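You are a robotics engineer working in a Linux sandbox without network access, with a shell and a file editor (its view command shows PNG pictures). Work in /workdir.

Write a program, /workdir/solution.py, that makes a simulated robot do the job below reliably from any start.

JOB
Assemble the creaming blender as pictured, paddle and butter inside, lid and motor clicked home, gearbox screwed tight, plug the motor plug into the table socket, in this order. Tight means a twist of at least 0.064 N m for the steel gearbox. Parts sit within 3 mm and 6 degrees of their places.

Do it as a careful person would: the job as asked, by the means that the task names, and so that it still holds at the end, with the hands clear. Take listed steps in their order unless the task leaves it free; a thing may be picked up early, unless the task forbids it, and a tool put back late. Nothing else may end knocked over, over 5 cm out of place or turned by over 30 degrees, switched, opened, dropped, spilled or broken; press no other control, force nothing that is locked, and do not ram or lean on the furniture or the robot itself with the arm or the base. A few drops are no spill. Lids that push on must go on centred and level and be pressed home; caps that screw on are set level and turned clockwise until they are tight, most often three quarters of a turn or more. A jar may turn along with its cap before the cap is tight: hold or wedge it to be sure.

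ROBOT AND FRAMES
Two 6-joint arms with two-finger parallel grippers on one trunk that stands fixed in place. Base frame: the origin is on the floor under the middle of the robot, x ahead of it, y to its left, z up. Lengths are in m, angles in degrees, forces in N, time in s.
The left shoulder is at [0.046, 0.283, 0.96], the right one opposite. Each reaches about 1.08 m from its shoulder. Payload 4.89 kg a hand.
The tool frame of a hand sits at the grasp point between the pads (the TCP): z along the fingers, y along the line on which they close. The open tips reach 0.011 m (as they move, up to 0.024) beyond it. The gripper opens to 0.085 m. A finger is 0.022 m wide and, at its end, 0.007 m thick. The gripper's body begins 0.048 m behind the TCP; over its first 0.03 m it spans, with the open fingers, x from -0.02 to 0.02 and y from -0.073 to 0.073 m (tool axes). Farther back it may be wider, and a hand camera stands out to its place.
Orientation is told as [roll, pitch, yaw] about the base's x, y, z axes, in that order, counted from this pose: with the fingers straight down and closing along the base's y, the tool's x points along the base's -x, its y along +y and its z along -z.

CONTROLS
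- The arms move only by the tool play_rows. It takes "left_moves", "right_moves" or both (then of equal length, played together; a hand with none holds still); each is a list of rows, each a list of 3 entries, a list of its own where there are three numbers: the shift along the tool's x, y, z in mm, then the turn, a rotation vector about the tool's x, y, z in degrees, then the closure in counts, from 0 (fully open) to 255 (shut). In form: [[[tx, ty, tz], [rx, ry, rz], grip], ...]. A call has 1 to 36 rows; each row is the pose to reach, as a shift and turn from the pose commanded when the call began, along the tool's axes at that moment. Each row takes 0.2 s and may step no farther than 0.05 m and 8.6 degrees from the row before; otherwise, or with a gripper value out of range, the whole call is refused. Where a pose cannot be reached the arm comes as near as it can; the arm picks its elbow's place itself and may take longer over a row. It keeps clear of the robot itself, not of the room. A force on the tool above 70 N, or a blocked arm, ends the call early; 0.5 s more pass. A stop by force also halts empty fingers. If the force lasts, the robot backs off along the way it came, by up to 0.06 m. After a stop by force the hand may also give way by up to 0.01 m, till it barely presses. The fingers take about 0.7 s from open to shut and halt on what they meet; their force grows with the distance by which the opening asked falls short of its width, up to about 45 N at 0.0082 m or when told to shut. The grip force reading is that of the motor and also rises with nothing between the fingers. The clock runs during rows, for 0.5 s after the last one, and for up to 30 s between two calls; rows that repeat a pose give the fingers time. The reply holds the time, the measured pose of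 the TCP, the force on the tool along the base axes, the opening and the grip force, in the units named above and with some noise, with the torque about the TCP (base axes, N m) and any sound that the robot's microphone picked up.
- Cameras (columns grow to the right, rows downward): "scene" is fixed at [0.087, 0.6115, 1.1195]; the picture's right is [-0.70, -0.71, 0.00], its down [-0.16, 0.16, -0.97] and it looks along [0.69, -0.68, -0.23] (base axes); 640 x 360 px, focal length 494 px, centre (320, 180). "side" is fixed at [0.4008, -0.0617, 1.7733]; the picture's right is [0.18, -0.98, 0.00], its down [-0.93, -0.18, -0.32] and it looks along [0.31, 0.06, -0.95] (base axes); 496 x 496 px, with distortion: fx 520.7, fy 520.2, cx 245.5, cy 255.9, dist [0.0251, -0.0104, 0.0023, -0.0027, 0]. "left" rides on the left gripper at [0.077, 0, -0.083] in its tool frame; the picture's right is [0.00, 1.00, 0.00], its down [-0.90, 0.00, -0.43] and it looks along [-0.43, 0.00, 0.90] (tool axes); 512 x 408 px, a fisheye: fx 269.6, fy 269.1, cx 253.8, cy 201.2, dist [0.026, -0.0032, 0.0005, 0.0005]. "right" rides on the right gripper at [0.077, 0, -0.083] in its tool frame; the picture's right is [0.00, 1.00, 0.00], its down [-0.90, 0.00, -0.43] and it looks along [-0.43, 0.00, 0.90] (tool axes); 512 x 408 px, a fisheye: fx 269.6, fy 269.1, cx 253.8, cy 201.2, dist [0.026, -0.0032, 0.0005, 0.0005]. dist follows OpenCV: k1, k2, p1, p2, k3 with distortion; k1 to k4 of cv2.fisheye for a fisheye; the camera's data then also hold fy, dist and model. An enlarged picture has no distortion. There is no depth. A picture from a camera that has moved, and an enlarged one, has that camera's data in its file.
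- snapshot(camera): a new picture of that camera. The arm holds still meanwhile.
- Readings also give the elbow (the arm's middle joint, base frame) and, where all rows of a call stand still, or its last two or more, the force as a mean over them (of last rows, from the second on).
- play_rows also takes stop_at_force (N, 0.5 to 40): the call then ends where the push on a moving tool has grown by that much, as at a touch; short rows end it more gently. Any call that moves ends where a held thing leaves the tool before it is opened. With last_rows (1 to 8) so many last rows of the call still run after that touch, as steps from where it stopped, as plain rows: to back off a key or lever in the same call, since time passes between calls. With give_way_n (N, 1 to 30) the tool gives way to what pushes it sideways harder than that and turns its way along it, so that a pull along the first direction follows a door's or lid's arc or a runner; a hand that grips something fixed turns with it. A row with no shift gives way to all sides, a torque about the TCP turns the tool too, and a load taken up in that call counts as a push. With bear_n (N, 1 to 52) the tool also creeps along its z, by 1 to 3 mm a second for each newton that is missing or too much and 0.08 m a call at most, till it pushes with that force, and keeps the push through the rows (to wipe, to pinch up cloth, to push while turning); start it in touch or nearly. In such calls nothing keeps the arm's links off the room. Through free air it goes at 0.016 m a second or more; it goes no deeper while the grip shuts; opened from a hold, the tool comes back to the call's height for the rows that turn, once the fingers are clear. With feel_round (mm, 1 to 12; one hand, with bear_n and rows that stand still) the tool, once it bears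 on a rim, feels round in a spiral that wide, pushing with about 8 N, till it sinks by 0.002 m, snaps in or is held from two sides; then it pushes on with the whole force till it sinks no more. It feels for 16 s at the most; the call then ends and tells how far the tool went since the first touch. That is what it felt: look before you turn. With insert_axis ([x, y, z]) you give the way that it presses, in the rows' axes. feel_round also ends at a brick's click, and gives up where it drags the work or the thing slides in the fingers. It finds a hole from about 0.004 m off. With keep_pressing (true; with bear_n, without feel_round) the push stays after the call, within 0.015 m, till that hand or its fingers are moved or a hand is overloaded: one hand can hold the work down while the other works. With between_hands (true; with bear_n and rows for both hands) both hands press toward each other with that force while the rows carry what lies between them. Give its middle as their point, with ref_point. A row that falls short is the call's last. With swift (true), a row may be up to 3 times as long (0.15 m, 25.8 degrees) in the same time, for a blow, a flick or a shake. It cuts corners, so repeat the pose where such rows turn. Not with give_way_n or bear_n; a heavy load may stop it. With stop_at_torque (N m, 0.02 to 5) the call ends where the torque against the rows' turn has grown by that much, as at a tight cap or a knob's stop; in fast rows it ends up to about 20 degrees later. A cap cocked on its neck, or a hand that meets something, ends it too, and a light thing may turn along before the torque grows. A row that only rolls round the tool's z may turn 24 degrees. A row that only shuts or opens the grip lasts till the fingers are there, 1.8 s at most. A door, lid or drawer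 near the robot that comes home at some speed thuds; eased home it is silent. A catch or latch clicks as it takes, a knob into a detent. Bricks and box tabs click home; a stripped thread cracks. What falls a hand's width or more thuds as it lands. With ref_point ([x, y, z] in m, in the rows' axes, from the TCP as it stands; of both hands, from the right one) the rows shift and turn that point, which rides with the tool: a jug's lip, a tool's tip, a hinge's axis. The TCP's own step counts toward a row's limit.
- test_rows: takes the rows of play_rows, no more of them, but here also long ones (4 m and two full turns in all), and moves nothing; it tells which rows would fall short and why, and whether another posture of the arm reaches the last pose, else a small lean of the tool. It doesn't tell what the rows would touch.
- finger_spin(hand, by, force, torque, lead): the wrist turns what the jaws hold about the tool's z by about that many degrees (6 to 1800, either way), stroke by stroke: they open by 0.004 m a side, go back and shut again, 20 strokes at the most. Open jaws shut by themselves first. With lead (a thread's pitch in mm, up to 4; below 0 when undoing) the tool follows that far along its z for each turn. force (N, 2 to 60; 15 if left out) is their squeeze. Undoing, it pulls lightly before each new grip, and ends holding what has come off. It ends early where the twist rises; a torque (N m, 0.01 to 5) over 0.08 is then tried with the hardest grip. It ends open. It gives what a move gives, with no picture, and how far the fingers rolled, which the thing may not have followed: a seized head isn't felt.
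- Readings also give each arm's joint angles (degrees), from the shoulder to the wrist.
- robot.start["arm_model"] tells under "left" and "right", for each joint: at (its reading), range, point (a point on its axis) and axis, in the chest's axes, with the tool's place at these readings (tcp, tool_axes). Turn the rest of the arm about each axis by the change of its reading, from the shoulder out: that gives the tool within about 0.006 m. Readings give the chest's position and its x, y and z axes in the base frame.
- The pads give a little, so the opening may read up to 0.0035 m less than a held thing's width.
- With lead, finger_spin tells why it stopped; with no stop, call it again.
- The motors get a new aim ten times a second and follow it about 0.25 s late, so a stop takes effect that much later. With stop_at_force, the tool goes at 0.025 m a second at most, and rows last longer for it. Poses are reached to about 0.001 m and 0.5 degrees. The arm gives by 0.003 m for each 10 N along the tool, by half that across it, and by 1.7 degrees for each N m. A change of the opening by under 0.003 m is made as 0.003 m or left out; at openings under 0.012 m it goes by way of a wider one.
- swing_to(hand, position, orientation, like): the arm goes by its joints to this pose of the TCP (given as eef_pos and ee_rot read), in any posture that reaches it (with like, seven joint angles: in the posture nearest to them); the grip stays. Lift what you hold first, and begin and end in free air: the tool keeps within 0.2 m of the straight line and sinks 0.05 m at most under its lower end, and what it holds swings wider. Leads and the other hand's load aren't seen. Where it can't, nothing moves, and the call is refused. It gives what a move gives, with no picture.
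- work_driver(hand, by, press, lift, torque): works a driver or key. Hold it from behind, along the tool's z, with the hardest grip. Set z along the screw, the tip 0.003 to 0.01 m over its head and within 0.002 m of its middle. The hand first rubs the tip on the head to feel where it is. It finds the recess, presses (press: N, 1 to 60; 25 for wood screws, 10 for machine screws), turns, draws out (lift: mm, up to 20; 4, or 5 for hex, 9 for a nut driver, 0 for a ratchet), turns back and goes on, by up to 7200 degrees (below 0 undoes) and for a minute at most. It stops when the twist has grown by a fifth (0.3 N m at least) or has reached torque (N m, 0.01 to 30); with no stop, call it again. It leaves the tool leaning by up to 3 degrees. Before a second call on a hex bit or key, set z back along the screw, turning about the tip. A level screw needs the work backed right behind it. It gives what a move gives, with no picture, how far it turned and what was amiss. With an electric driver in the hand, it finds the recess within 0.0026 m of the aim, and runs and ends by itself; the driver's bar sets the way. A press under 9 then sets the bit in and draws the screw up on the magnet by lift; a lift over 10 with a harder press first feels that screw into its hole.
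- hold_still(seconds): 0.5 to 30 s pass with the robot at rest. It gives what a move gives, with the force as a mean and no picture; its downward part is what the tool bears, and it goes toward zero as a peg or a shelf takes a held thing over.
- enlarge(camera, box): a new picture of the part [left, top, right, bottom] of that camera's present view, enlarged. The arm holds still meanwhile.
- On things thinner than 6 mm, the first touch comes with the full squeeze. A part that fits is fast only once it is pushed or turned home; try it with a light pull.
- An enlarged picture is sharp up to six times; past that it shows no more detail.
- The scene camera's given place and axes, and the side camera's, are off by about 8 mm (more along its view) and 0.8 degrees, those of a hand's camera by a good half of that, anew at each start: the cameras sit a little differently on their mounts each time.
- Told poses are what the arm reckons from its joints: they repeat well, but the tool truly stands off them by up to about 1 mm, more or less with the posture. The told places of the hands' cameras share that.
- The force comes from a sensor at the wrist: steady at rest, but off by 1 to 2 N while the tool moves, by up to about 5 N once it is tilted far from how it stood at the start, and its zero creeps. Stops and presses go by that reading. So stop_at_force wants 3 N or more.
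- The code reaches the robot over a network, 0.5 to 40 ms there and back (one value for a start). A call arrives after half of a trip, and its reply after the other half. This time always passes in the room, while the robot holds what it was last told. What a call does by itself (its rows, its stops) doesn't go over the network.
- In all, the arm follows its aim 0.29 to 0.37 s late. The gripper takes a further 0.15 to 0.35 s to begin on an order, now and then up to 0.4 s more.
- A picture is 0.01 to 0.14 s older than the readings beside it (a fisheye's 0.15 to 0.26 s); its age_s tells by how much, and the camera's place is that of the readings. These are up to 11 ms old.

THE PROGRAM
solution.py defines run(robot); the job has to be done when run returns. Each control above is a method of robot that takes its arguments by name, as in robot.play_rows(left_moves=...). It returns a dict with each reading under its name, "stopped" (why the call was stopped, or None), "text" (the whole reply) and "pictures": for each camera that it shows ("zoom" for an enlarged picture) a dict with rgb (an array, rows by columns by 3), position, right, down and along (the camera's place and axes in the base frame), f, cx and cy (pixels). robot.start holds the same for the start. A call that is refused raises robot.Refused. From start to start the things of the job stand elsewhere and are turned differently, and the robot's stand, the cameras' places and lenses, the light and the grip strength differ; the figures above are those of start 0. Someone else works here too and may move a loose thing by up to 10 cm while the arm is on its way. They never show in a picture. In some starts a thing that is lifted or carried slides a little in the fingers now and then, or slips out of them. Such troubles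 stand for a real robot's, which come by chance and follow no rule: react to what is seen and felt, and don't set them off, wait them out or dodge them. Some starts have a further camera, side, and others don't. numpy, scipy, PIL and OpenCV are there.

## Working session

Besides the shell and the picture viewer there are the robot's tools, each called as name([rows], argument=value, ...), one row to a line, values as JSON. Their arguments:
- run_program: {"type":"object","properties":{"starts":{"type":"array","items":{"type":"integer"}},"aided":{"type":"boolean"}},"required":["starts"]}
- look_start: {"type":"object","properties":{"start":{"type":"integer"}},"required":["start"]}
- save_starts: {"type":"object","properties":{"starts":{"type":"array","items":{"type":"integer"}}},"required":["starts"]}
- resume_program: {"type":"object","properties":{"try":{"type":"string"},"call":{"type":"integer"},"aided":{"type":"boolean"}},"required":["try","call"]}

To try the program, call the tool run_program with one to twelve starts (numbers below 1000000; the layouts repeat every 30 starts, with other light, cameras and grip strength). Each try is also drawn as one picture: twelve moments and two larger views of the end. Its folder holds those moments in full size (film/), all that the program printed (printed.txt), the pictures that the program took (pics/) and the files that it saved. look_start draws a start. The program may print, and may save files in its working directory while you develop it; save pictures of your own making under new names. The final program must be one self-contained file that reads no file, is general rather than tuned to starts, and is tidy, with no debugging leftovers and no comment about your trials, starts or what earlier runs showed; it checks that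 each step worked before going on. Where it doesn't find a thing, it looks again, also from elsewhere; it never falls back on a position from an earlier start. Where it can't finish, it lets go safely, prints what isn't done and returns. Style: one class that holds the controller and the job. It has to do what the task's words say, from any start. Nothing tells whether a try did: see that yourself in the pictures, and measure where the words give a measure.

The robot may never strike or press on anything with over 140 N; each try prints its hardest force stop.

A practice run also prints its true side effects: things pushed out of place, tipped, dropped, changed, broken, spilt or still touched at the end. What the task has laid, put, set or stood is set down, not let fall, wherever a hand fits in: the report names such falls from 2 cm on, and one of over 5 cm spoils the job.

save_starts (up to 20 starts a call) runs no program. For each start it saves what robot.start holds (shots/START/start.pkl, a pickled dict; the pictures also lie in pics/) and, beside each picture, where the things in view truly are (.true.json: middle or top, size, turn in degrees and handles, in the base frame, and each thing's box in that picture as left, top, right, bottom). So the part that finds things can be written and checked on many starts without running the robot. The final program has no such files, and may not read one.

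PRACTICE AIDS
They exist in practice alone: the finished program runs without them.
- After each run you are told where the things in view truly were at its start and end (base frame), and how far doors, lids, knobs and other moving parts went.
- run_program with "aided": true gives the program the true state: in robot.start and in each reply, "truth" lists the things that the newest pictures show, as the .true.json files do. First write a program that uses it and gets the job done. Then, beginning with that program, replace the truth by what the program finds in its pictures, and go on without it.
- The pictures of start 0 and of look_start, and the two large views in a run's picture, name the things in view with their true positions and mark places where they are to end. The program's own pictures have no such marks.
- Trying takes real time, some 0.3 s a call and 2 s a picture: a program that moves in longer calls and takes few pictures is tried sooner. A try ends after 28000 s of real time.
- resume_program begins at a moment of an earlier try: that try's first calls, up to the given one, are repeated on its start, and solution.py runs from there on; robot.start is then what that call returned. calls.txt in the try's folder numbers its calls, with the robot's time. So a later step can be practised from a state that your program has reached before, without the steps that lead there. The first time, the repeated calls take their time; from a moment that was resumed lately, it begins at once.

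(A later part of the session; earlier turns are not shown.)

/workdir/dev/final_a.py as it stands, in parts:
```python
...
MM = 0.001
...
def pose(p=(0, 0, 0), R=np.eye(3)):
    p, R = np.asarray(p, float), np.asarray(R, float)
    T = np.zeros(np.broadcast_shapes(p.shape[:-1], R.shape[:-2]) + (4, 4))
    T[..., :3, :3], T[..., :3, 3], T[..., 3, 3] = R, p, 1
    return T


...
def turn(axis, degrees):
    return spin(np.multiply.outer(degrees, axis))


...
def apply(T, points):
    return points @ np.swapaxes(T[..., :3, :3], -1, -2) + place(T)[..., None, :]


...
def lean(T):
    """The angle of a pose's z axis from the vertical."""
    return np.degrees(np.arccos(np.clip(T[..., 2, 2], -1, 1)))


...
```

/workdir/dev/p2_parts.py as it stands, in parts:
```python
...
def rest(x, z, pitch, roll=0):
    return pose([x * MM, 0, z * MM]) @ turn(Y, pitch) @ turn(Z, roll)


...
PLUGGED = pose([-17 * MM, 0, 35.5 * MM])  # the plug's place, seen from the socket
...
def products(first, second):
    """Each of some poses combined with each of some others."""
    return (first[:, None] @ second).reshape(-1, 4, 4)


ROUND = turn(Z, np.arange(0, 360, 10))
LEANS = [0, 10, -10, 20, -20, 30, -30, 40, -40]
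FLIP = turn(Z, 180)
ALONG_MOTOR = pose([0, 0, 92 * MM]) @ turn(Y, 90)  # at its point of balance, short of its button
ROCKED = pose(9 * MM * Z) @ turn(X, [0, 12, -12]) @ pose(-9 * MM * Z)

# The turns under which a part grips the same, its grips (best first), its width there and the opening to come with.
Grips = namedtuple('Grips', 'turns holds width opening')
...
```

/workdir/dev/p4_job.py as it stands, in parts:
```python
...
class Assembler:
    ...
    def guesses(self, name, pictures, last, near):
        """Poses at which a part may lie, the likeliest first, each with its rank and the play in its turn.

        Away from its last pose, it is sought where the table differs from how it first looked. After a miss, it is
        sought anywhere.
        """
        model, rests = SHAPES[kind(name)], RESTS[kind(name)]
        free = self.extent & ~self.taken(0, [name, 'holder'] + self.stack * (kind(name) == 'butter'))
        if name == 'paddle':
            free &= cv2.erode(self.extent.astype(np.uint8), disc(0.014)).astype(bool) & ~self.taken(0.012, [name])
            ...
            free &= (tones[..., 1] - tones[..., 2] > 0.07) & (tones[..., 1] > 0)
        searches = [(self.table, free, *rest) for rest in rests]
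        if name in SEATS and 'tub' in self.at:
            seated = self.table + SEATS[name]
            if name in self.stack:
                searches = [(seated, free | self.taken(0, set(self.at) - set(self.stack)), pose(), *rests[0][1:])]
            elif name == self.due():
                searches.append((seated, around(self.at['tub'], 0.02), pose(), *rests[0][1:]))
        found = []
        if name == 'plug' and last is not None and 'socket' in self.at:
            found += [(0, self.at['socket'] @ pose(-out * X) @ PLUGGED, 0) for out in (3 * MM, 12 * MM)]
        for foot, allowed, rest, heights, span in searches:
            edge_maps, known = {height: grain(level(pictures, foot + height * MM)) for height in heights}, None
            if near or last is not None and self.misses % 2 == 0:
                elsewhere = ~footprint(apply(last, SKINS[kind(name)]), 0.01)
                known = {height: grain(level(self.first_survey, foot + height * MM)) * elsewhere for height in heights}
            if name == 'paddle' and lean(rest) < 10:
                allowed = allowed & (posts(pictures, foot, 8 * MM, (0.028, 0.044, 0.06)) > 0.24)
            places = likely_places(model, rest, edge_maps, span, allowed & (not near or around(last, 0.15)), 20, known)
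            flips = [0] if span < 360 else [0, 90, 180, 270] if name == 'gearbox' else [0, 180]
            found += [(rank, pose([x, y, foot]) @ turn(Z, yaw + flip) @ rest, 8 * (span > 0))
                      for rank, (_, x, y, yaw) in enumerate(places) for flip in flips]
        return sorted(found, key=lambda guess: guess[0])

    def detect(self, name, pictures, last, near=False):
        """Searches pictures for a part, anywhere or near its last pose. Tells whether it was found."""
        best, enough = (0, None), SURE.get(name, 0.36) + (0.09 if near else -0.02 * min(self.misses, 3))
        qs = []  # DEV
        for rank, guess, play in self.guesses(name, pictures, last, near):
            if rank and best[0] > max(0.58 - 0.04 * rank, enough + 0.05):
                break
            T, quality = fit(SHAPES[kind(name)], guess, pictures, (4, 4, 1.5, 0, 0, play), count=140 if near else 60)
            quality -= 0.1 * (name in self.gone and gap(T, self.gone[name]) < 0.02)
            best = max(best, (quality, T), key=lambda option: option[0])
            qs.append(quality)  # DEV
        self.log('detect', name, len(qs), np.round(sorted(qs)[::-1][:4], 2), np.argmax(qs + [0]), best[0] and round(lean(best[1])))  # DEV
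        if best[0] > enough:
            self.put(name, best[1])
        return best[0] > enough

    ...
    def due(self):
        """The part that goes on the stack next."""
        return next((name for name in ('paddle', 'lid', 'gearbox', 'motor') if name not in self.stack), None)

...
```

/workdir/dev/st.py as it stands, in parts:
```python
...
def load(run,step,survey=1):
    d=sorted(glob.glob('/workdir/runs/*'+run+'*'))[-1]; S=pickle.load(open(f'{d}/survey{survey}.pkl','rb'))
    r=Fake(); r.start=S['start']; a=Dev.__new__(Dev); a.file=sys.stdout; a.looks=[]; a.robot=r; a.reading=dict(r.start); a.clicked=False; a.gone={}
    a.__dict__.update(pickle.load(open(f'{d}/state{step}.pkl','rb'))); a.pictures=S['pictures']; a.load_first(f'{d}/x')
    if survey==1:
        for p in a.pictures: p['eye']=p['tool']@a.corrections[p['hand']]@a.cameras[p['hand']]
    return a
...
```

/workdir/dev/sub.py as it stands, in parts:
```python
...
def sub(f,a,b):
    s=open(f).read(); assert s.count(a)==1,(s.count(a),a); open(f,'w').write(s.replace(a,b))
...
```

```bash
cd /workdir; cat dev/build.sh dev/dev.py dev/st.py dev/sub.py dev/x.sh; cat /tmp/drop.txt; ls runs | tail -30
```

```text
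#!/bin/bash
# build.sh dev [state.pkl|-] [last step]  |  build.sh final
cd /workdir/dev
if [ "$1" = final ]; then cat p1_geo.py p2_parts.py p3_see.py p4_job.py | grep -v '# DEV$' > ../solution.py
else r=None; [ -n "$2" ] && [ "$2" != - ] && r="'$(realpath ../runs/$2)'"; (cat p1_geo.py p2_parts.py p3_see.py p4_job.py dev.py; echo "RESUME=$r; LAST=${3:-99}") > ../solution.py; fi
python3 -m py_compile ../solution.py && wc -l ../solution.py


# ---------------------------------------------------------------- development harness
import pickle, time, os, traceback
np.set_printoptions(suppress=True, precision=4, linewidth=200)
KEY={'round creaming tub':'tub','creaming paddle':'paddle','butter cube':'butter','creaming tub lid':'lid','steel gearbox':'gearbox','blender motor':'motor','motor plug':'plug','table socket':'socket'}
CENTRE=dict(tub=(0,0,42.5),paddle=(0,0,46),butter=(0,0,13),lid=(0,0,17),gearbox=(0,0,23),motor=(0,0,94),plug=(9.5,0,9),socket=(11,0,44),holder=(0,0,10))
STATE=('arms','lenses','cameras','corrections','openings','hand','held','in_hand','taken_from','table','bare','extent','walls','at','stack','grips','misses','cords')
class Dev(Assembler):
    first_step=0; calls=0; last_step=99
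    def __init__(s, robot, state=None):
        s.file=open('log.txt','w',buffering=1); s.looks=[]
        if state:
            s.robot=robot; s.reading=dict(robot.start); s.clicked=False; s.gone={}; s.troubles=(RuntimeError,robot.Refused); s.__dict__.update(pickle.load(open(state,'rb'))); s.load_first(state)
        else: super().__init__(robot)
    def load_first(s,state):
        import glob
        s.first_path=getattr(s,'first_path',None) or [f for f in sorted(glob.glob('/workdir/runs/*_'+os.path.dirname(state).split('_')[-1]+'/state0.pkl')) if f.split('/')[-2]<=os.path.dirname(state).split('/')[-1]][-1].replace('state0','survey1')
        if getattr(s,'cords',None) is None: s.cords=np.zeros(FIELD.shape[:2],np.uint8)
        s.first_survey=pickle.load(open(s.first_path,'rb'))['pictures']
        s.last_survey=s.first_survey
        for p in s.first_survey: p['eye']=p['tool']@s.corrections[p['hand']]@s.cameras[p['hand']]
    def call(s, control, **kw):
        r=super().call(control, **kw); s.calls+=1
        extra=[l[:160] for l in r['text'].split('\n') if l and not l.startswith(('left','right','chest','clock','picture','zoom'))]
        if control=='play_rows' and extra: s.log('   reply',extra,s.reading[s.hand+'_force'])
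        if control=='play_rows' and 'left the tool' in r['text']: s.log('   DROP',s.held,np.round(place(s.tool()),3))
        return r
    def log(s,*a):
        if a[0] in('measure','held'):
            _,name,T,q,pic=a; c=apply(T,np.array([CENTRE[kind(name)]])*MM)[0]
            tr=[t for t in s.reading.get('truth',[]) if KEY.get(t['name'])==kind(name)]; tr=min(tr,key=lambda t:np.linalg.norm(c-t['centre']),default=None)
            old=s.at[name] if a[0]=='measure' else pic['tool']@s.in_hand; ax=np.eye(3) if a[0]=='measure' else pic['tool'][:3,:3]
            s.looks.append(dict(what=a[0],name=name,T=T,old=old,q=q,call=s.calls,truth=tr,cover=s.cover(pic['tool'],a[0]=='measure'),pic={k:v for k,v in pic.items() if k not in('soft','tones')}))
            a=[a[0],name,'q %.2f'%q,'moved',np.round((c-apply(old,np.array([CENTRE[kind(name)]])*MM)[0])@ax*1e3,1),np.round(rotvec(T@np.linalg.inv(old))@ax,1)]
            if tr: a+=['ERR',np.round((c-tr['centre'])*1e3,1),'tilt %.1f/%s'%(lean(T),tr['tilt'])]
        print('#%d %.0fs'%(s.calls,s.reading['clock']),*a,file=s.file)
    def survey(s):
        p=super().survey(); s.surveys=getattr(s,'surveys',0)+1; s.log('survey',len(p))
        pickle.dump(dict(pictures=p,truth=s.reading.get('truth'),start={k:v for k,v in s.robot.start.items()}),open('survey%d.pkl'%s.surveys,'wb')); return p
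    def attempt(s,label,step):
        if s.first_step>s.last_step: return False
        pickle.dump({**{k:getattr(s,k,None) for k in STATE if k!='grips'},'grips':None,'first_step':s.first_step,'calls':s.calls},open('state%d.pkl'%s.first_step,'wb'))
        s.log('=== step',s.first_step,label)
        def logged():
            try: step()
            except Exception as e: s.log('!!!',repr(e) if isinstance(e,RuntimeError) else traceback.format_exc()); raise
        ok=super().attempt(label,logged); s.first_step+=1; return ok
def topple(d,name,angle,xy,up=0):
    G=pose([*xy,d.table])@ROUND[::2]@turn(Y,angle)@turn(Z,90*(name=='paddle')); G[:,2,3]+=up+d.table-apply(G[0],SKINS[name])[:,2].min()
    g=MOVING[name]._replace(holds=MOVING[name].holds[3:])
    if name=='paddle': g=g._replace(turns=ROUND[[9,27]]); G=G
    assert d.take(name,g,lambda:G@(turn(Z,90) if name=='paddle' else pose()))
    T=G[d.choose_goal(G)]; aim=lambda h:pose(h*Z)@T@np.linalg.inv(d.in_hand)
    d.travel(aim(0.04)); d.feel(aim(0),0.01); d.put(name,T); d.let_go(OPEN,0.08)
def run(robot):
    d=Dev(robot,RESUME); d.last_step=LAST
    try: d.do_job()
    finally: pickle.dump(d.looks,open('looks.pkl','wb')); d.log('end')
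# st.py: helpers to load a saved state offline
import sys,glob; exec(open('/workdir/solution.py').read())
class Fake:
    Refused=ValueError
def load(run,step,survey=1):
    d=sorted(glob.glob('/workdir/runs/*'+run+'*'))[-1]; S=pickle.load(open(f'{d}/survey{survey}.pkl','rb'))
    r=Fake(); r.start=S['start']; a=Dev.__new__(Dev); a.file=sys.stdout; a.looks=[]; a.robot=r; a.reading=dict(r.start); a.clicked=False; a.gone={}
    a.__dict__.update(pickle.load(open(f'{d}/state{step}.pkl','rb'))); a.pictures=S['pictures']; a.load_first(f'{d}/x')
    if survey==1:
        for p in a.pictures: p['eye']=p['tool']@a.corrections[p['hand']]@a.cameras[p['hand']]
    return a
def draw(a,h=0.005,mask=True,extra=[]):
    t=level(a.pictures,a.table+h); im=np.clip(np.nan_to_num(np.exp(t))*120,0,255).astype(np.uint8)[...,::-1].copy()
    if mask: im[a.bare]=(im[a.bare]*0.6+[0,60,0]).astype(np.uint8)
    im=cv2.resize(im,None,fx=2,fy=2)
    for P,c in [(a.walls,(0,0,255))]+[(apply(T,SKINS[kind(n)])[::9],(255,0,0)) for n,T in a.at.items() if mask]+[(e,(255,0,255)) for e in extra]:
        if len(P):
            i,j=cells(P); im[2*i,2*j]=c
    return np.ascontiguousarray(im[::-1,::-1])
p1,p2,p3,p4=['/workdir/dev/'+f for f in('p1_geo.py','p2_parts.py','p3_see.py','p4_job.py')]
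def sub(f,a,b):
    s=open(f).read(); assert s.count(a)==1,(s.count(a),a); open(f,'w').write(s.replace(a,b))
def method(name,new,f=p4):
    """replace a whole method (or add text instead of it)"""
    import re
    s=open(f).read(); ind='    ' if f==p4 else ''
    m=re.search(r'^%sdef %s\(.*?(?=^%s(def |# ----)|^\S|\Z)'%(ind,name,ind),s,re.S|re.M) if ind else re.search(r'^def %s\(.*?\n\n\n|^def %s\(.*\Z'%(name,name),s,re.S|re.M)
    assert m,name
    open(f,'w').write(s[:m.start()]+(new.strip('\n')+('\n\n' if ind else '\n\n\n') if new.strip() else '')+s[m.end():])
#!/bin/bash
# x.sh RUN/stateN.pkl < body : experiment with Dev object d
cd /workdir; dev/build.sh dev $1 > /dev/null
( echo "def run(robot):"; echo "    d=Dev(robot,RESUME)"; echo "    def truth(*k):"; echo "        d.call('snapshot',camera='scene'); a=list(d.reading['truth']); d.call('snapshot',camera=d.hand); return {KEY[t['name']]:t for t in a+d.reading['truth'] if KEY.get(t['name']) in k}"; echo "    try:"; sed 's/^/        /'; echo "    finally: pickle.dump(d.looks,open('looks.pkl','wb'))" ) >> solution.py; python3 -m py_compile solution.py
name,off,h=NAME,np.array(OFF),H
seats=d.seats(name)
d.fetch(name,lambda:d.at['tub']@seats,-Z)
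seat=seats[d.choose_goal(d.at['tub']@seats,-Z)]
d.travel(pose([*off,h])@d.at['tub']@seat@np.linalg.inv(d.in_hand))
d.held=None; d.set_opening(OPEN); d.call('hold_still',seconds=2)
t=truth(name,'tub'); d.log('after drop',{k:(v['centre'],v['tilt']) for k,v in t.items()})
d.call('enlarge',camera='scene',box=[200,100,520,360])
try: d.recover()
except RuntimeError as e: d.log('!!!',e)
d.last_step=d.first_step; d.do_job()
034_start1048
034_start1057
034_start1063
034_start1070
034_start1076
034_start1084
034_start1091
035_start1076
036_start1076
037_start1020
037_start1021
037_start1023
037_start1025
037_start1026
037_start1027
037_start1029
037_start1034
037_start1035
037_start1076
038_start1021
039_start1023
040_start1023
041_start1023
042_start1023
043_start1023
044_start1023
045_start1023
046_start1023
047_start1023
048_start1023
```

```bash
cd /workdir; for r in 039 040 041 042 043; do echo == $r; grep -E "after drop|detect lid|!!!" runs/${r}_start1023/log.txt | head -5; ls runs/${r}_start1023/*.pkl; done
```

```text
== 039
#93 185s after drop {'tub': ([0.758, -0.006, 0.782], 0), 'lid': ([0.78, 0.018, 0.838], 13)}
#113 209s detect lid 44 [0.2  0.19 0.18 0.18] 22 0
#118 245s detect lid 40 [0.15 0.15 0.14 0.14] 4 0
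#137 272s detect lid 47 [0.23 0.2  0.19 0.18] 15 0
#137 272s !!! RuntimeError('the lid was not found')
runs/039_start1023/looks.pkl
runs/039_start1023/state5.pkl
runs/039_start1023/survey1.pkl
runs/039_start1023/survey10.pkl
runs/039_start1023/survey11.pkl
runs/039_start1023/survey12.pkl
runs/039_start1023/survey2.pkl
runs/039_start1023/survey3.pkl
runs/039_start1023/survey4.pkl
runs/039_start1023/survey5.pkl
runs/039_start1023/survey6.pkl
runs/039_start1023/survey7.pkl
runs/039_start1023/survey8.pkl
runs/039_start1023/survey9.pkl
== 040
#113 210s after drop (-0.012, 0.004) 0.04 {'tub': ([0.758, -0.006, 0.782], 0), 'lid': ([0.745, -0.002, 0.842], 12)}
runs/040_start1023/looks.pkl
runs/040_start1023/state5.pkl
runs/040_start1023/survey1.pkl
== 041
#113 209s after drop (-0.045, 0.02) 0.07 {'tub': ([0.758, -0.006, 0.782], 0), 'lid': ([0.683, 0.02, 0.806], 62)}
runs/041_start1023/looks.pkl
runs/041_start1023/state5.pkl
runs/041_start1023/survey1.pkl
== 042
#113 208s after drop (0.03, 0.065) 0.07 {'tub': ([0.758, -0.006, 0.782], 0), 'lid': ([0.858, 0.203, 0.757], 180)}
runs/042_start1023/looks.pkl
runs/042_start1023/state5.pkl
runs/042_start1023/survey1.pkl
== 043
#113 208s after drop (0.0, 0.1) 0.07 {'tub': ([0.758, -0.006, 0.782], 0), 'lid': ([0.757, 0.072, 0.807], 64)}
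runs/043_start1023/looks.pkl
runs/043_start1023/state5.pkl
runs/043_start1023/survey1.pkl
```

```bash
cd /workdir; python3 - <<'E'
exec(open('/workdir/dev/sub.py').read())
sub(p2,"""LEANS = [0, 10,""","""LEANS = [0, 10,""")
sub(p2,"""ROCKED = pose(9""","""ASKEW = products(ROUND[::2], np.array([rest(12, 85, 12), rest(28, 82, 13), rest(44, 79, 17), rest(63, 58, 63)]))
ROCKED = pose(9""")
sub(p4,"""each with its rank and the play in its turn.""","""each with its rank and how far it may be off.""")
sub(p4,"""        found = []
        if name == 'plug' and last is not None and 'socket' in self.at:
            found += [(0, self.at['socket'] @ pose(-out * X) @ PLUGGED, 0) for out in (3 * MM, 12 * MM)]
""","""        found = []
        if name == 'plug' and last is not None and 'socket' in self.at:
            found += [(0, self.at['socket'] @ pose(-out * MM * X) @ PLUGGED, (4, 4, 1.5, 0, 0, 0)) for out in (3, 12)]
        if name == 'lid' == self.due():
            found += [(20, T, (6, 6, 4, 7, 7, 0)) for T in self.at['tub'] @ ASKEW]
""")
sub(p4,"""@ rest, 8 * (span > 0))""","""@ rest, (4, 4, 1.5, 0, 0, 8 * (span > 0)))""")
sub(p4,"""for rank, guess, play in self.guesses""","""for rank, guess, spread in self.guesses""")
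sub(p4,"""pictures, (4, 4, 1.5, 0, 0, play), count=""","""pictures, spread, count=""")
E
dev/build.sh dev; cat > /tmp/t.py <<'E'
exec(open('/workdir/dev/st.py').read())
import time
for run in ('039','040','041','042','043'):
    a=load('037_start1023',5)
    S=pickle.load(open(f'/workdir/runs/{run}_start1023/survey1.pkl','rb')); pics=S['pictures']
    last=a.at.pop('lid'); t=time.time()
    ok=a.detect('lid',pics,last)
    T=a.at.get('lid')
    print(run,ok,T is not None and (apply(T,np.array([[0,0,.017]]))[0],lean(T)),time.time()-t,[ (t['centre'],t['tilt']) for t in S['truth'] or [] if 'lid' in t['name']])
E
python3 /tmp/t.py
```

```text
1715 ../solution.py
#82 0s detect lid 53 [0.47 0.2  0.19 0.18] 52 13
039 True (array([0.7799, 0.0183, 0.8372]), np.float64(12.921278482085597)) 19.051571369171143 [([0.78, 0.018, 0.838], 13)]
#82 0s detect lid 73 [0.42 0.24 0.21 0.21] 72 12
040 True (array([ 0.7438, -0.0019,  0.8414]), np.float64(11.705260681751795)) 24.76834011077881 [([0.745, -0.002, 0.842], 12)]
#82 0s detect lid 80 [0.49 0.2  0.19 0.19] 79 61
041 True (array([0.6825, 0.0204, 0.8052]), np.float64(61.48582758771397)) 27.532567977905273 [([0.683, 0.02, 0.806], 62)]
#82 0s detect lid 9 [0.46 0.2  0.19 0.19] 1 180
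042 True (array([0.8572, 0.2027, 0.7553]), np.float64(180.0)) 4.4938366413116455 [([0.858, 0.203, 0.757], 180)]
#82 0s detect lid 115 [0.23 0.23 0.21 0.21] 55 19
043 False False 37.2105815410614 [([0.757, 0.072, 0.807], 64)]
```

```bash
cd /workdir; python3 - <<'E'
exec(open('/workdir/dev/sub.py').read())
sub(p2,"""ASKEW = products(ROUND[::2], np.array([rest(12, 85, 12), rest(28, 82, 13), rest(44, 79, 17), rest(63, 58, 63)]))
""","")
sub(p2,"""# The turns under which a part grips the same""","""# How a lid that has slipped may lie on the tub or lean against it, seen from the tub.
ASKEW = np.vstack([ROUND[::3] @ rest(12, 85, 12), ROUND[::2] @ rest(28, 82, 13), ROUND @ rest(63, 58, 63),
                   ROUND[::2] @ rest(44, 79, 17)])

# The turns under which a part grips the same""")
E
dev/build.sh dev; python3 /tmp/t.py
```

```text
1718 ../solution.py
#82 0s detect lid 58 [0.47 0.2  0.19 0.18] 57 13
039 True (array([0.7799, 0.0183, 0.8372]), np.float64(12.921278482085597)) 17.782076835632324 [([0.78, 0.018, 0.838], 13)]
#82 0s detect lid 50 [0.42 0.24 0.21 0.21] 49 12
040 True (array([ 0.7438, -0.002 ,  0.8414]), np.float64(11.751200423439348)) 15.612399578094482 [([0.745, -0.002, 0.842], 12)]
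#82 0s detect lid 91 [0.49 0.2  0.2  0.2 ] 90 61
041 True (array([0.6825, 0.0204, 0.8052]), np.float64(61.48582758771397)) 28.426280736923218 [([0.683, 0.02, 0.806], 62)]
#82 0s detect lid 9 [0.46 0.2  0.19 0.19] 1 180
042 True (array([0.8572, 0.2027, 0.7553]), np.float64(180.0)) 4.759683609008789 [([0.858, 0.203, 0.757], 180)]
#82 0s detect lid 83 [0.44 0.23 0.23 0.21] 82 65
043 True (array([0.7566, 0.0723, 0.8067]), np.float64(64.98870290591267)) 26.713399648666382 [([0.757, 0.072, 0.807], 64)]
```

```bash
cd /workdir; sed 's/NAME/"lid"/; s/OFF/(0.02,0.02)/; s/H$/0.05/' /tmp/drop.txt | dev/x.sh 037_start1023/state5.pkl; tail -16 solution.py; sed -n 1,30p runs/039_start1023/log.txt | cut -c1-200
```

```text
    d=Dev(robot,RESUME)
    def truth(*k):
        d.call('snapshot',camera='scene'); a=list(d.reading['truth']); d.call('snapshot',camera=d.hand); return {KEY[t['name']]:t for t in a+d.reading['truth'] if KEY.get(t['name']) in k}
    try:
        name,off,h="lid",np.array((0.02,0.02)),0.05
        seats=d.seats(name)
        d.fetch(name,lambda:d.at['tub']@seats,-Z)
        seat=seats[d.choose_goal(d.at['tub']@seats,-Z)]
        d.travel(pose([*off,h])@d.at['tub']@seat@np.linalg.inv(d.in_hand))
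        d.held=None; d.set_opening(OPEN); d.call('hold_still',seconds=2)
        t=truth(name,'tub'); d.log('after drop',{k:(v['centre'],v['tilt']) for k,v in t.items()})
        d.call('enlarge',camera='scene',box=[200,100,520,360])
        try: d.recover()
        except RuntimeError as e: d.log('!!!',e)
        d.last_step=d.first_step; d.do_job()
    finally: pickle.dump(d.looks,open('looks.pkl','wb'))
#82 162s grip lid 0.79 ('left', array([  3.,  67.,  43., 119.,  89.,  -7.]), 10)
#84 168s measure lid q 0.54 moved [ 2.  -0.2 -0.3] [0. 0. 0.] ERR [ 1.1 -0.  -1.2] tilt 0.0/0
#87 175s grasp lid 0.042 35.4
#88 176s lifted [0.1, 0.6, -0.9] [-0.09, -0.01, -0.02] [0.01 0.   1.  ]
#93 185s after drop {'tub': ([0.758, -0.006, 0.782], 0), 'lid': ([0.78, 0.018, 0.838], 13)}
#113 209s survey 12
#113 209s detect tub 7 [0.33 0.12 0.11 0.11] 0 0
#113 209s detect holder 3 [0.48 0.21 0.21] 0 0
#113 209s detect lid 44 [0.2  0.19 0.18 0.18] 22 0
#113 209s detect gearbox 6 [0.56 0.41 0.3  0.29] 0 0
#113 209s detect motor 3 [0.64 0.33 0.17] 1 92
#113 209s detect plug 4 [0.69 0.51 0.14 0.12] 2 0
#113 209s === step 5 click the lid on
#113 209s grip lid 0.79 ('left', array([  3.,  67.,  42., 119.,  89.,  -7.]), 10)
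#115 243s measure lid q 0.01 moved [-0.1  0.4 -0. ] [-0. -0. -0.] ERR [176.  214.4 -82.2] tilt 0.0/13
#118 245s detect lid 40 [0.15 0.15 0.14 0.14] 4 0
#137 272s survey 12
#137 272s detect tub 6 [0.35 0.14 0.12 0.11] 0 0
#137 272s detect holder 4 [0.43 0.2  0.19 0.19] 0 0
#137 272s detect lid 47 [0.23 0.2  0.19 0.18] 15 0
#137 272s detect gearbox 6 [0.61 0.41 0.22 0.21] 0 0
#137 272s detect motor 3 [0.57 0.3  0.12] 1 92
#137 272s detect plug 4 [0.68 0.5  0.18 0.14] 2 0
#137 272s !!! RuntimeError('the lid was not found')
#156 326s survey 12
#156 326s detect tub 8 [0.28 0.13 0.12 0.12] 0 0
#156 326s detect holder 5 [0.4  0.21 0.2  0.2 ] 0 0
#156 326s detect lid 44 [0.28 0.18 0.18 0.18] 24 0
#156 326s detect gearbox 120 [0.29 0.27 0.26 0.26] 108 0
#156 326s detect motor 5 [0.59 0.36 0.26 0.13] 4 92
```

resume_program(try="037_start1023", call=82, aided=true)

```text
start 1023: the program ran to its end; ended at 276 s after 52 calls; force stops 0; side effects: none; picture: runs/049_start1023/film.png
truly, at the start (base frame, m): round creaming tub middle [0.757, -0.006, 0.782], turned 103.0 degrees; creaming paddle middle [0.824, 0.143, 0.786], turned 107.0 degrees; butter cube middle [0.671, 0.264, 0.757], turned -80.0 degrees; butter cube middle [0.676, 0.21, 0.757], turned -89.0 degrees; creaming tub lid middle [0.955, 0.232, 0.757], turned -68.0 degrees; steel gearbox middle [0.625, -0.043, 0.763], turned 136.0 degrees; blender motor middle [0.979, 0.005, 0.765], turned 120.0 degrees; motor plug middle [0.697, -0.18, 0.749], turned -90.0 degrees; table socket middle [0.846, -0.245, 0.784], turned -90.0 degrees; butter plate middle [0.673, 0.237, 0.744], turned -85.0 degrees; motor cord middle [0.826, -0.203, 0.752]; brownie middle [0.73, 0.38, 0.752], turned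 -96.0 degrees
truly, at the end (base frame, m): round creaming tub middle [0.758, -0.007, 0.782], turned 103.0 degrees; creaming paddle middle [0.758, -0.007, 0.792], turned 99.0 degrees; butter cube middle [0.785, -0.003, 0.759], turned 10.0 degrees; butter cube middle [0.731, -0.011, 0.759], turned 99.0 degrees; creaming tub lid middle [0.758, -0.007, 0.832], turned -99.0 degrees; steel gearbox middle [0.625, -0.043, 0.763], turned 136.0 degrees; blender motor middle [0.979, 0.005, 0.765], turned 120.0 degrees; motor plug middle [0.697, -0.18, 0.749], turned -90.0 degrees; table socket middle [0.846, -0.245, 0.784], turned -90.0 degrees; pink cake box right front ear middle [0.661, 0.551, 0.741], turned to -0.0 degrees (shut 90.0, open 0.0); brownie middle [0.73, 0.38, 0.752], turned -96.0 degrees; pink cake box right inner wall middle [0.733, 0.474, 0.741], turned to 0.0 degrees (shut 90.0, open 0.0); butter plate middle [0.673, 0.237, 0.744], turned -85.0 degrees; pink cake box right wall top middle [0.733, 0.505, 0.741], turned to -0.0 degrees (shut 90.0, open 0.0); pink cake box right outer wall middle [0.733, 0.537, 0.741], turned to -0.0 degrees (shut 90.0, open 0.0)
truly, parts that move: pink cake box right inner wall turns from 90 (shut) to 0 (open) degrees: 0 at the start, 0 to 0 on the way, 0 at the end; pink cake box right lid wing turns from 90 (shut) to 0 (open) degrees: 0 at the start, 0 to 0 on the way, 0 at the end; pink cake box right wall top turns from 90 (shut) to 0 (open) degrees: -0 at the start, -0 to -0 on the way, -0 at the end; pink cake box right back ear turns from 90 (shut) to 0 (open) degrees: 0 at the start, 0 to 0 on the way, 0 at the end; pink cake box right outer wall turns from 90 (shut) to 0 (open) degrees: -0 at the start, -0 to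 -0 on the way, -0 at the end; pink cake box right front ear turns from 90 (shut) to 0 (open) degrees: -0 at the start, -0 to -0 on the way, -0 at the end
Not done: set the gearbox on; screw the gearbox tight; click the motor in; plug the motor in
```

```bash
cd /workdir; cut -c1-170 runs/049_start1023/log.txt; sed 's/NAME/"lid"/; s/OFF/(-0.045,0.02)/; s/H$/0.07/' /tmp/drop.txt | dev/x.sh 037_start1023/state5.pkl
```

```text
#82 162s grip lid 0.79 ('left', array([  3.,  67.,  43., 119.,  89.,  -7.]), 10)
#84 168s measure lid q 0.54 moved [ 2.1 -0.7 -0.2] [0. 0. 0.] ERR [ 1.2 -0.5 -1. ] tilt 0.0/0
#87 174s grasp lid 0.042 36.3
#88 176s lifted [0.1, 0.3, -1.2] [-0.06, -0.01, -0.03] [ 0. -0.  1.]
#93 185s after drop {'tub': ([0.758, -0.006, 0.782], 0), 'lid': ([0.781, 0.016, 0.838], 13)}
#113 209s survey 12
#113 209s detect tub 7 [0.32 0.13 0.12 0.09] 0 0
#113 209s detect holder 3 [0.47 0.23 0.21] 0 0
#113 209s detect lid 59 [0.48 0.21 0.2  0.19] 58 13
#113 209s detect gearbox 6 [0.57 0.42 0.3  0.3 ] 0 0
#113 209s detect motor 3 [0.64 0.32 0.15] 1 92
#113 209s detect plug 4 [0.68 0.49 0.15 0.12] 2 0
#113 209s === step 5 click the lid on
#113 209s grip lid 1.61 ('left', array([ 19.,  54.,  51., 103.,  88.,  59.]), 3)
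#115 243s measure lid q 0.66 moved [ 1.2  0.3 -0.2] [-0.3 -0.7  0. ] ERR [ 1.   1.3 -0.9] tilt 12.7/13
#118 249s grasp lid 0.0415 36.4
#119 251s lifted [0.1, -0.3, -1.2] [0.02, -0.02, 0.0] [0.16 0.14 0.98]
#121 253s held lid q 0.72 moved [ 0.6  0.1 -0. ] [-0.2  0.3 -0.1] ERR [ 1.3  0.5 -0.8] tilt 0.6/0
#123 256s measure tub q 0.82 moved [ 1.  -0.1  0.6] [-0. -0. -0.] ERR [-0.1  0.1 -0.3] tilt 0.0/0
#125 257s held lid q 0.72 moved [ 0.1 -0.1  0.1] [-0.1  0.   0.1] ERR [ 0.6  0.8 -1.6] tilt 0.1/0
#128 264s    reply ["stopped in row 18 (left hand): the force on the tool changed by as much as was asked; the commanded pose now lies on the row's line, as far along as 
#128 264s touch lid 1.0
#129 267s    reply ['heard: snap'] [-5.6, 3.7, 23.7]
#129 267s press 26 True
#133 272s measure lid q 0.60 moved [ 0.7 -0.2 -0.4] [-0.  0. -0.] ERR [ 0.6  0.9 -1.2] tilt 0.0/0
```

resume_program(try="037_start1023", call=82, aided=true)

```text
start 1023: the program ran to its end; ended at 868 s after 265 calls; force stops 0; side effects: none; picture: runs/050_start1023/film.png
truly, at the start (base frame, m): round creaming tub middle [0.757, -0.006, 0.782], turned 103.0 degrees; creaming paddle middle [0.824, 0.143, 0.786], turned 107.0 degrees; butter cube middle [0.671, 0.264, 0.757], turned -80.0 degrees; butter cube middle [0.676, 0.21, 0.757], turned -89.0 degrees; creaming tub lid middle [0.955, 0.232, 0.757], turned -68.0 degrees; steel gearbox middle [0.625, -0.043, 0.763], turned 136.0 degrees; blender motor middle [0.979, 0.005, 0.765], turned 120.0 degrees; motor plug middle [0.697, -0.18, 0.749], turned -90.0 degrees; table socket middle [0.846, -0.245, 0.784], turned -90.0 degrees; butter plate middle [0.673, 0.237, 0.744], turned -85.0 degrees; motor cord middle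 [0.826, -0.203, 0.752]; brownie middle [0.73, 0.38, 0.752], turned -96.0 degrees
truly, at the end (base frame, m): round creaming tub middle [0.758, -0.006, 0.782], turned 103.0 degrees; creaming paddle middle [0.758, -0.007, 0.792], turned 99.0 degrees; butter cube middle [0.785, -0.003, 0.759], turned 10.0 degrees; butter cube middle [0.731, -0.011, 0.759], turned 99.0 degrees; creaming tub lid middle [0.215, 0.022, 0.063], turned -147.0 degrees; steel gearbox middle [0.625, -0.043, 0.763], turned 136.0 degrees; blender motor middle [0.979, 0.005, 0.765], turned 120.0 degrees; motor plug middle [0.697, -0.18, 0.749], turned -90.0 degrees; table socket middle [0.846, -0.245, 0.784], turned -90.0 degrees; pink cake box right front ear middle [0.661, 0.551, 0.741], turned to -0.0 degrees (shut 90.0, open 0.0); brownie middle [0.73, 0.38, 0.752], turned -96.0 degrees; pink cake box right inner wall middle [0.733, 0.474, 0.741], turned to 0.0 degrees (shut 90.0, open 0.0); butter plate middle [0.673, 0.237, 0.744], turned -85.0 degrees; pink cake box right wall top middle [0.733, 0.505, 0.741], turned to -0.0 degrees (shut 90.0, open 0.0); pink cake box right outer wall middle [0.733, 0.537, 0.741], turned to -0.0 degrees (shut 90.0, open 0.0)
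truly, parts that move: pink cake box right inner wall turns from 90 (shut) to 0 (open) degrees: 0 at the start, 0 to 0 on the way, 0 at the end; pink cake box right lid wing turns from 90 (shut) to 0 (open) degrees: 0 at the start, 0 to 0 on the way, 0 at the end; pink cake box right wall top turns from 90 (shut) to 0 (open) degrees: -0 at the start, -0 to -0 on the way, -0 at the end; pink cake box right back ear turns from 90 (shut) to 0 (open) degrees: 0 at the start, 0 to 0 on the way, 0 at the end; pink cake box right outer wall turns from 90 (shut) to 0 (open) degrees: -0 at the start, -0 to -0 on the way, -0 at the end; pink cake box right front ear turns from 90 (shut) to 0 (open) degrees: -0 at the start, -0 to -0 on the way, -0 at the end
Could not click the lid on: the lid was not found.
Could not click the lid on: the lid was not found.
Could not click the lid on: the lid was not found.
Could not click the lid on: the lid is out of reach.
Could not click the lid on: the lid is out of reach.
Could not click the lid on: the lid is out of reach.
Could not click the lid on: the lid is out of reach.
Could not click the lid on: the lid is out of reach.
Not done: click the lid on; set the gearbox on; screw the gearbox tight; click the motor in; plug the motor in
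```

```bash
cd /workdir; cut -c1-170 runs/050_start1023/log.txt
```

```text
#82 162s grip lid 0.79 ('left', array([  3.,  67.,  43., 119.,  89.,  -7.]), 10)
#84 168s measure lid q 0.54 moved [ 2.2 -0.4 -0.3] [ 0.  0. -0.] ERR [ 1.3 -0.2 -1.1] tilt 0.0/0
#87 175s grasp lid 0.042 36.3
#88 176s lifted [-0.1, 0.1, -0.7] [-0.01, -0.04, -0.03] [ 0.01 -0.    1.  ]
#90 182s    reply ['heard: thud, thud'] [0.6, 0.8, 0.4]
#93 185s after drop {'tub': ([0.758, -0.006, 0.782], 0), 'lid': ([0.215, 0.022, 0.063], 0)}
#113 208s survey 12
#113 208s detect tub 1 [0.63] 0 0
#113 208s detect holder 3 [0.48 0.24 0.18] 0 0
#113 208s detect lid 129 [0.2 0.2 0.2 0.2] 31 0
#113 208s detect gearbox 6 [0.57 0.42 0.31 0.29] 0 0
#113 208s detect motor 3 [0.63 0.32 0.16] 1 92
#113 208s detect plug 4 [0.68 0.5  0.15 0.13] 2 0
#113 208s === step 5 click the lid on
#113 208s grip lid 0.79 ('left', array([  3.,  67.,  42., 119.,  89.,  -7.]), 10)
#115 243s measure lid q 0.00 moved [ 0.5 -0.5  0. ] [ 0. -0.  0.] ERR [741.8 209.3 692.9] tilt 0.0/0
#118 244s detect lid 110 [0.68 0.31 0.27 0.22] 109 25
#118 244s grip lid 1.3 ('left', array([ 10.,  51.,  62., 108.,  66., -12.]), 25)
#120 252s measure lid q 0.07 moved [ 3.  -2.2  0.3] [-0. -0.  0.] ERR [563.6  20.2 767.7] tilt 24.7/0
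#123 254s detect lid 129 [0.24 0.22 0.2  0.2 ] 63 13
#142 289s survey 12
#142 289s detect tub 1 [0.62] 0 0
#142 289s detect holder 4 [0.45 0.2  0.19 0.18] 0 0
#142 289s detect lid 130 [0.23 0.21 0.2  0.19] 15 0
#142 289s detect gearbox 6 [0.61 0.4  0.22 0.22] 0 0
#142 289s detect motor 8 [0.58 0.36 0.3  0.27] 7 92
#142 289s detect plug 4 [0.69 0.5  0.17 0.12] 2 0
#142 289s !!! RuntimeError('the lid was not found')
#161 342s survey 12
#161 342s detect tub 1 [0.56] 0 0
#161 342s detect holder 4 [0.42 0.24 0.2  0.18] 0 0
#161 342s detect lid 131 [0.25 0.19 0.19 0.19] 39 0
#161 342s detect gearbox 120 [0.27 0.25 0.24 0.24] 18 0
#161 342s detect motor 5 [0.6  0.36 0.23 0.11] 4 92
#161 342s detect plug 4 [0.62 0.51 0.13 0.13] 2 0
#161 342s grip lid 3.62 ('left', array([ 29.,  45.,  82., 127.,  90.,  49.]), 0)
#163 376s measure lid q 0.06 moved [0.6 1.1 0.1] [-0.  0.  0.] ERR [403.1 -65.8 694. ] tilt 0.0/0
#166 378s detect lid 128 [0.33 0.3  0.27 0.26] 55 9
#185 414s survey 12
#185 414s detect tub 1 [0.63] 0 0
#185 414s detect holder 3 [0.49 0.22 0.18] 0 0
#185 414s detect lid 130 [0.2 0.2 0.2 0.2] 55 19
#185 414s detect gearbox 6 [0.56 0.42 0.33 0.31] 0 0
#185 414s detect motor 3 [0.63 0.31 0.23] 1 92
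#185 414s detect plug 4 [0.68 0.51 0.15 0.13] 2 0
#185 414s !!! RuntimeError('the lid was not found')
#204 466s survey 12
#204 466s detect tub 1 [0.63] 0 0
#204 466s detect holder 4 [0.45 0.25 0.24 0.18] 0 0
#204 466s detect lid 130 [0.2  0.19 0.19 0.18] 15 0
#204 466s detect gearbox 6 [0.61 0.41 0.19 0.14] 0 0
#204 466s detect motor 3 [0.59 0.3  0.16] 1 92
#204 466s detect plug 4 [0.68 0.5  0.18 0.13] 2 0
#204 466s grip lid 3.65 ('left', array([ 29.,  45.,  82., 127.,  90.,  49.]), 0)
#206 500s measure lid q 0.05 moved [ 0.9 -0.1  0.1] [ 0.  0. -0.] ERR [403.4 -67.  694. ] tilt 0.0/0
#209 502s detect lid 128 [0.33 0.33 0.27 0.26] 55 9
#228 534s survey 12
#228 534s detect tub 1 [0.58] 0 0
#228 534s detect holder 4 [0.44 0.25 0.21 0.19] 0 0
#228 534s detect lid 130 [0.21 0.2  0.19 0.19] 53 12
#228 534s detect gearbox 6 [0.6  0.46 0.34 0.33] 0 0
#228 534s detect motor 3 [0.63 0.26 0.09] 1 92
#228 534s detect plug 4 [0.64 0.51 0.13 0.13] 2 0
#228 534s !!! RuntimeError('the lid was not found')
#247 587s survey 12
#247 587s detect tub 1 [0.63] 0 0
#247 587s detect holder 3 [0.49 0.22 0.21] 0 0
#247 587s detect lid 130 [0.21 0.2  0.19 0.19] 56 16
#247 587s detect gearbox 6 [0.58 0.42 0.3  0.3 ] 0 0
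#247 587s detect motor 3 [0.64 0.31 0.17] 1 92
#247 587s detect plug 4 [0.69 0.5  0.15 0.13] 2 0
#247 587s grip lid 3.64 ('left', array([ 29.,  45.,  82., 127.,  90.,  49.]), 0)
#249 621s measure lid q 0.05 moved [1.1 0.1 0. ] [-0.  0.  0.] ERR [403.6 -66.8 694. ] tilt 0.0/0
#252 623s detect lid 128 [0.32 0.32 0.29 0.28] 54 10
#271 657s survey 12
#271 657s detect tub 1 [0.63] 0 0
#271 657s detect holder 4 [0.45 0.21 0.18 0.17] 0 0
#271 657s detect lid 130 [0.23 0.2  0.19 0.19] 15 0
#271 657s detect gearbox 6 [0.61 0.41 0.22 0.22] 0 0
#271 657s detect motor 3 [0.58 0.3  0.17] 1 92
#271 657s detect plug 4 [0.7  0.51 0.16 0.12] 2 0
#271 657s grip lid inf None
#271 657s grip lid inf None
#271 657s !!! RuntimeError('the lid is out of reach')
#290 710s survey 12
#290 710s detect tub 1 [0.62] 0 0
#290 710s detect holder 4 [0.45 0.2  0.19 0.17] 0 0
#290 710s detect lid 131 [0.24 0.2  0.19 0.19] 21 0
#290 710s detect gearbox 6 [0.61 0.41 0.3  0.29] 0 0
#290 710s detect motor 8 [0.59 0.35 0.31 0.3 ] 7 92
#290 710s detect plug 4 [0.69 0.5  0.17 0.12] 2 0
#290 710s grip lid inf None
#290 710s grip lid inf None
#290 710s !!! RuntimeError('the lid is out of reach')
#309 762s survey 12
#309 762s detect tub 1 [0.62] 0 0
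#309 762s detect holder 4 [0.45 0.22 0.2  0.2 ] 0 0
#309 762s detect lid 130 [0.24 0.21 0.2  0.2 ] 24 0
#309 762s detect gearbox 6 [0.61 0.41 0.32 0.3 ] 0 0
#309 762s detect motor 3 [0.58 0.29 0.16] 1 92
#309 762s detect plug 4 [0.69 0.51 0.17 0.13] 2 0
#309 762s grip lid inf None
#309 762s grip lid inf None
#309 762s !!! RuntimeError('the lid is out of reach')
#328 815s survey 12
#328 815s detect tub 1 [0.62] 0 0
#328 815s detect holder 3 [0.46 0.21 0.2 ] 0 0
#328 815s detect lid 130 [0.23 0.2  0.19 0.19] 26 0
#328 815s detect gearbox 6 [0.61 0.41 0.31 0.29] 0 0
#328 815s detect motor 3 [0.6  0.29 0.17] 1 92
#328 815s detect plug 4 [0.7  0.51 0.17 0.12] 2 0
#328 815s grip lid inf None
#328 815s grip lid inf None
#328 815s !!! RuntimeError('the lid is out of reach')
#347 868s survey 12
#347 868s detect tub 1 [0.61] 0 0
#347 868s detect holder 4 [0.45 0.2  0.19 0.17] 0 0
#347 868s detect lid 130 [0.23 0.19 0.19 0.19] 22 0
#347 868s detect gearbox 6 [0.59 0.41 0.33 0.3 ] 0 0
#347 868s detect motor 8 [0.58 0.35 0.31 0.28] 7 92
#347 868s detect plug 4 [0.68 0.5  0.17 0.12] 2 0
#347 868s grip lid inf None
#347 868s grip lid inf None
#347 868s !!! RuntimeError('the lid is out of reach')
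```

```bash
cd /workdir; python3 - <<'E'
exec(open('/workdir/dev/sub.py').read())
sub(p4,"if name == 'lid' == self.due():","if name == 'lid' == self.due() and not near:")
E
sed 's/NAME/"lid"/; s/OFF/(0.0,0.085)/; s/H$/0.03/' /tmp/drop.txt | dev/x.sh 037_start1023/state5.pkl
```

```text
(no output)
```

resume_program(try="037_start1023", call=82, aided=true)

```text
start 1023: the program ran to its end; ended at 278 s after 52 calls; force stops 0; side effects: none; picture: runs/051_start1023/film.png
truly, at the start (base frame, m): round creaming tub middle [0.757, -0.006, 0.782], turned 103.0 degrees; creaming paddle middle [0.824, 0.143, 0.786], turned 107.0 degrees; butter cube middle [0.671, 0.264, 0.757], turned -80.0 degrees; butter cube middle [0.676, 0.21, 0.757], turned -89.0 degrees; creaming tub lid middle [0.955, 0.232, 0.757], turned -68.0 degrees; steel gearbox middle [0.625, -0.043, 0.763], turned 136.0 degrees; blender motor middle [0.979, 0.005, 0.765], turned 120.0 degrees; motor plug middle [0.697, -0.18, 0.749], turned -90.0 degrees; table socket middle [0.846, -0.245, 0.784], turned -90.0 degrees; butter plate middle [0.673, 0.237, 0.744], turned -85.0 degrees; motor cord middle [0.826, -0.203, 0.752]; brownie middle [0.73, 0.38, 0.752], turned -96.0 degrees
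truly, at the end (base frame, m): round creaming tub middle [0.758, -0.007, 0.782], turned 103.0 degrees; creaming paddle middle [0.758, -0.007, 0.792], turned 99.0 degrees; butter cube middle [0.785, -0.003, 0.759], turned 10.0 degrees; butter cube middle [0.731, -0.011, 0.759], turned 99.0 degrees; creaming tub lid middle [0.758, -0.007, 0.832], turned -87.0 degrees; steel gearbox middle [0.625, -0.043, 0.763], turned 136.0 degrees; blender motor middle [0.979, 0.005, 0.765], turned 120.0 degrees; motor plug middle [0.697, -0.18, 0.749], turned -90.0 degrees; table socket middle [0.846, -0.245, 0.784], turned -90.0 degrees; pink cake box right front ear middle [0.661, 0.551, 0.741], turned to -0.0 degrees (shut 90.0, open 0.0); brownie middle [0.73, 0.38, 0.752], turned -96.0 degrees; pink cake box right inner wall middle [0.733, 0.474, 0.741], turned to 0.0 degrees (shut 90.0, open 0.0); butter plate middle [0.673, 0.237, 0.744], turned -85.0 degrees; pink cake box right wall top middle [0.733, 0.505, 0.741], turned to -0.0 degrees (shut 90.0, open 0.0); pink cake box right outer wall middle [0.733, 0.537, 0.741], turned to -0.0 degrees (shut 90.0, open 0.0)
truly, parts that move: pink cake box right inner wall turns from 90 (shut) to 0 (open) degrees: 0 at the start, 0 to 0 on the way, 0 at the end; pink cake box right lid wing turns from 90 (shut) to 0 (open) degrees: 0 at the start, 0 to 0 on the way, 0 at the end; pink cake box right wall top turns from 90 (shut) to 0 (open) degrees: -0 at the start, -0 to -0 on the way, -0 at the end; pink cake box right back ear turns from 90 (shut) to 0 (open) degrees: 0 at the start, 0 to 0 on the way, 0 at the end; pink cake box right outer wall turns from 90 (shut) to 0 (open) degrees: -0 at the start, -0 to -0 on the way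, -0 at the end; pink cake box right front ear turns from 90 (shut) to 0 (open) degrees: -0 at the start, -0 to -0 on the way, -0 at the end
Not done: set the gearbox on; screw the gearbox tight; click the motor in; plug the motor in
```

```bash
cd /workdir; cut -c1-170 runs/051_start1023/log.txt | head -60
```

```text
#82 162s grip lid 0.79 ('left', array([  3.,  67.,  43., 119.,  89.,  -7.]), 10)
#84 168s measure lid q 0.53 moved [ 2.1 -0.3 -0.2] [0. 0. 0.] ERR [ 1.2 -0.1 -1.1] tilt 0.0/0
#87 175s grasp lid 0.042 35.8
#88 177s lifted [0.5, 0.7, -0.7] [-0.1, 0.05, -0.04] [-0.  0.  1.]
#93 185s after drop {'tub': ([0.758, -0.006, 0.782], 0), 'lid': ([0.754, 0.074, 0.805], 59)}
#113 208s survey 12
#113 208s detect tub 2 [0.52 0.11] 0 0
#113 208s detect holder 3 [0.47 0.22 0.18] 0 0
#113 208s detect lid 84 [0.45 0.22 0.22 0.21] 83 58
#113 208s detect gearbox 6 [0.55 0.41 0.29 0.29] 0 0
#113 208s detect motor 3 [0.63 0.32 0.21] 1 92
#113 208s detect plug 4 [0.67 0.49 0.14 0.13] 2 0
#113 208s === step 5 click the lid on
#113 208s grip lid 1.52 ('left', array([ -1.,  49.,  90., 142.,  32., -82.]), 58)
#115 242s measure lid q 0.68 moved [ 1.1 -0.9 -0.2] [-0.  -0.   0.7] ERR [ 0.2 -0.8  0.1] tilt 58.1/59
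#118 248s grasp lid 0.0415 35.6
#119 250s lifted [-0.2, 1.1, 0.5] [0.05, -0.01, -0.02] [-0.05  0.85  0.53]
#121 255s held lid q 0.78 moved [-0.9  0.4  0.4] [-0.5 -0.6  0. ] ERR [-0. -1. -1.] tilt 0.9/1
#123 257s measure tub q 0.69 moved [ 1.1 -1.3  0.8] [0. 0. 0.] ERR [-0.  -1.2 -0.5] tilt 0.0/0
#125 259s held lid q 0.67 moved [-0.2 -0.4 -0.3] [-0.3  0.  -0.1] ERR [ 0.4 -1.5 -0.4] tilt 0.5/1
#128 266s    reply ["stopped in row 16 (left hand): the force on the tool changed by as much as was asked; the commanded pose now lies on the row's line, as far along as 
#128 266s touch lid 1.5
#129 268s    reply ['heard: snap'] [-7.6, 2.0, 26.0]
#129 268s press 26 True
#133 274s measure lid q 0.56 moved [ 0.1 -0.7 -0.6] [ 0.  0. -0.] ERR [ 0.1 -0.9 -1.5] tilt 0.0/0
```

```bash
cd /workdir; dev/build.sh final; awk 'length>120' solution.py | wc -l; grep -n "DEV\|self.log\|pickle\|truth" solution.py; cp solution.py dev/final_b.py
```

```text
1641 ../solution.py
0
```

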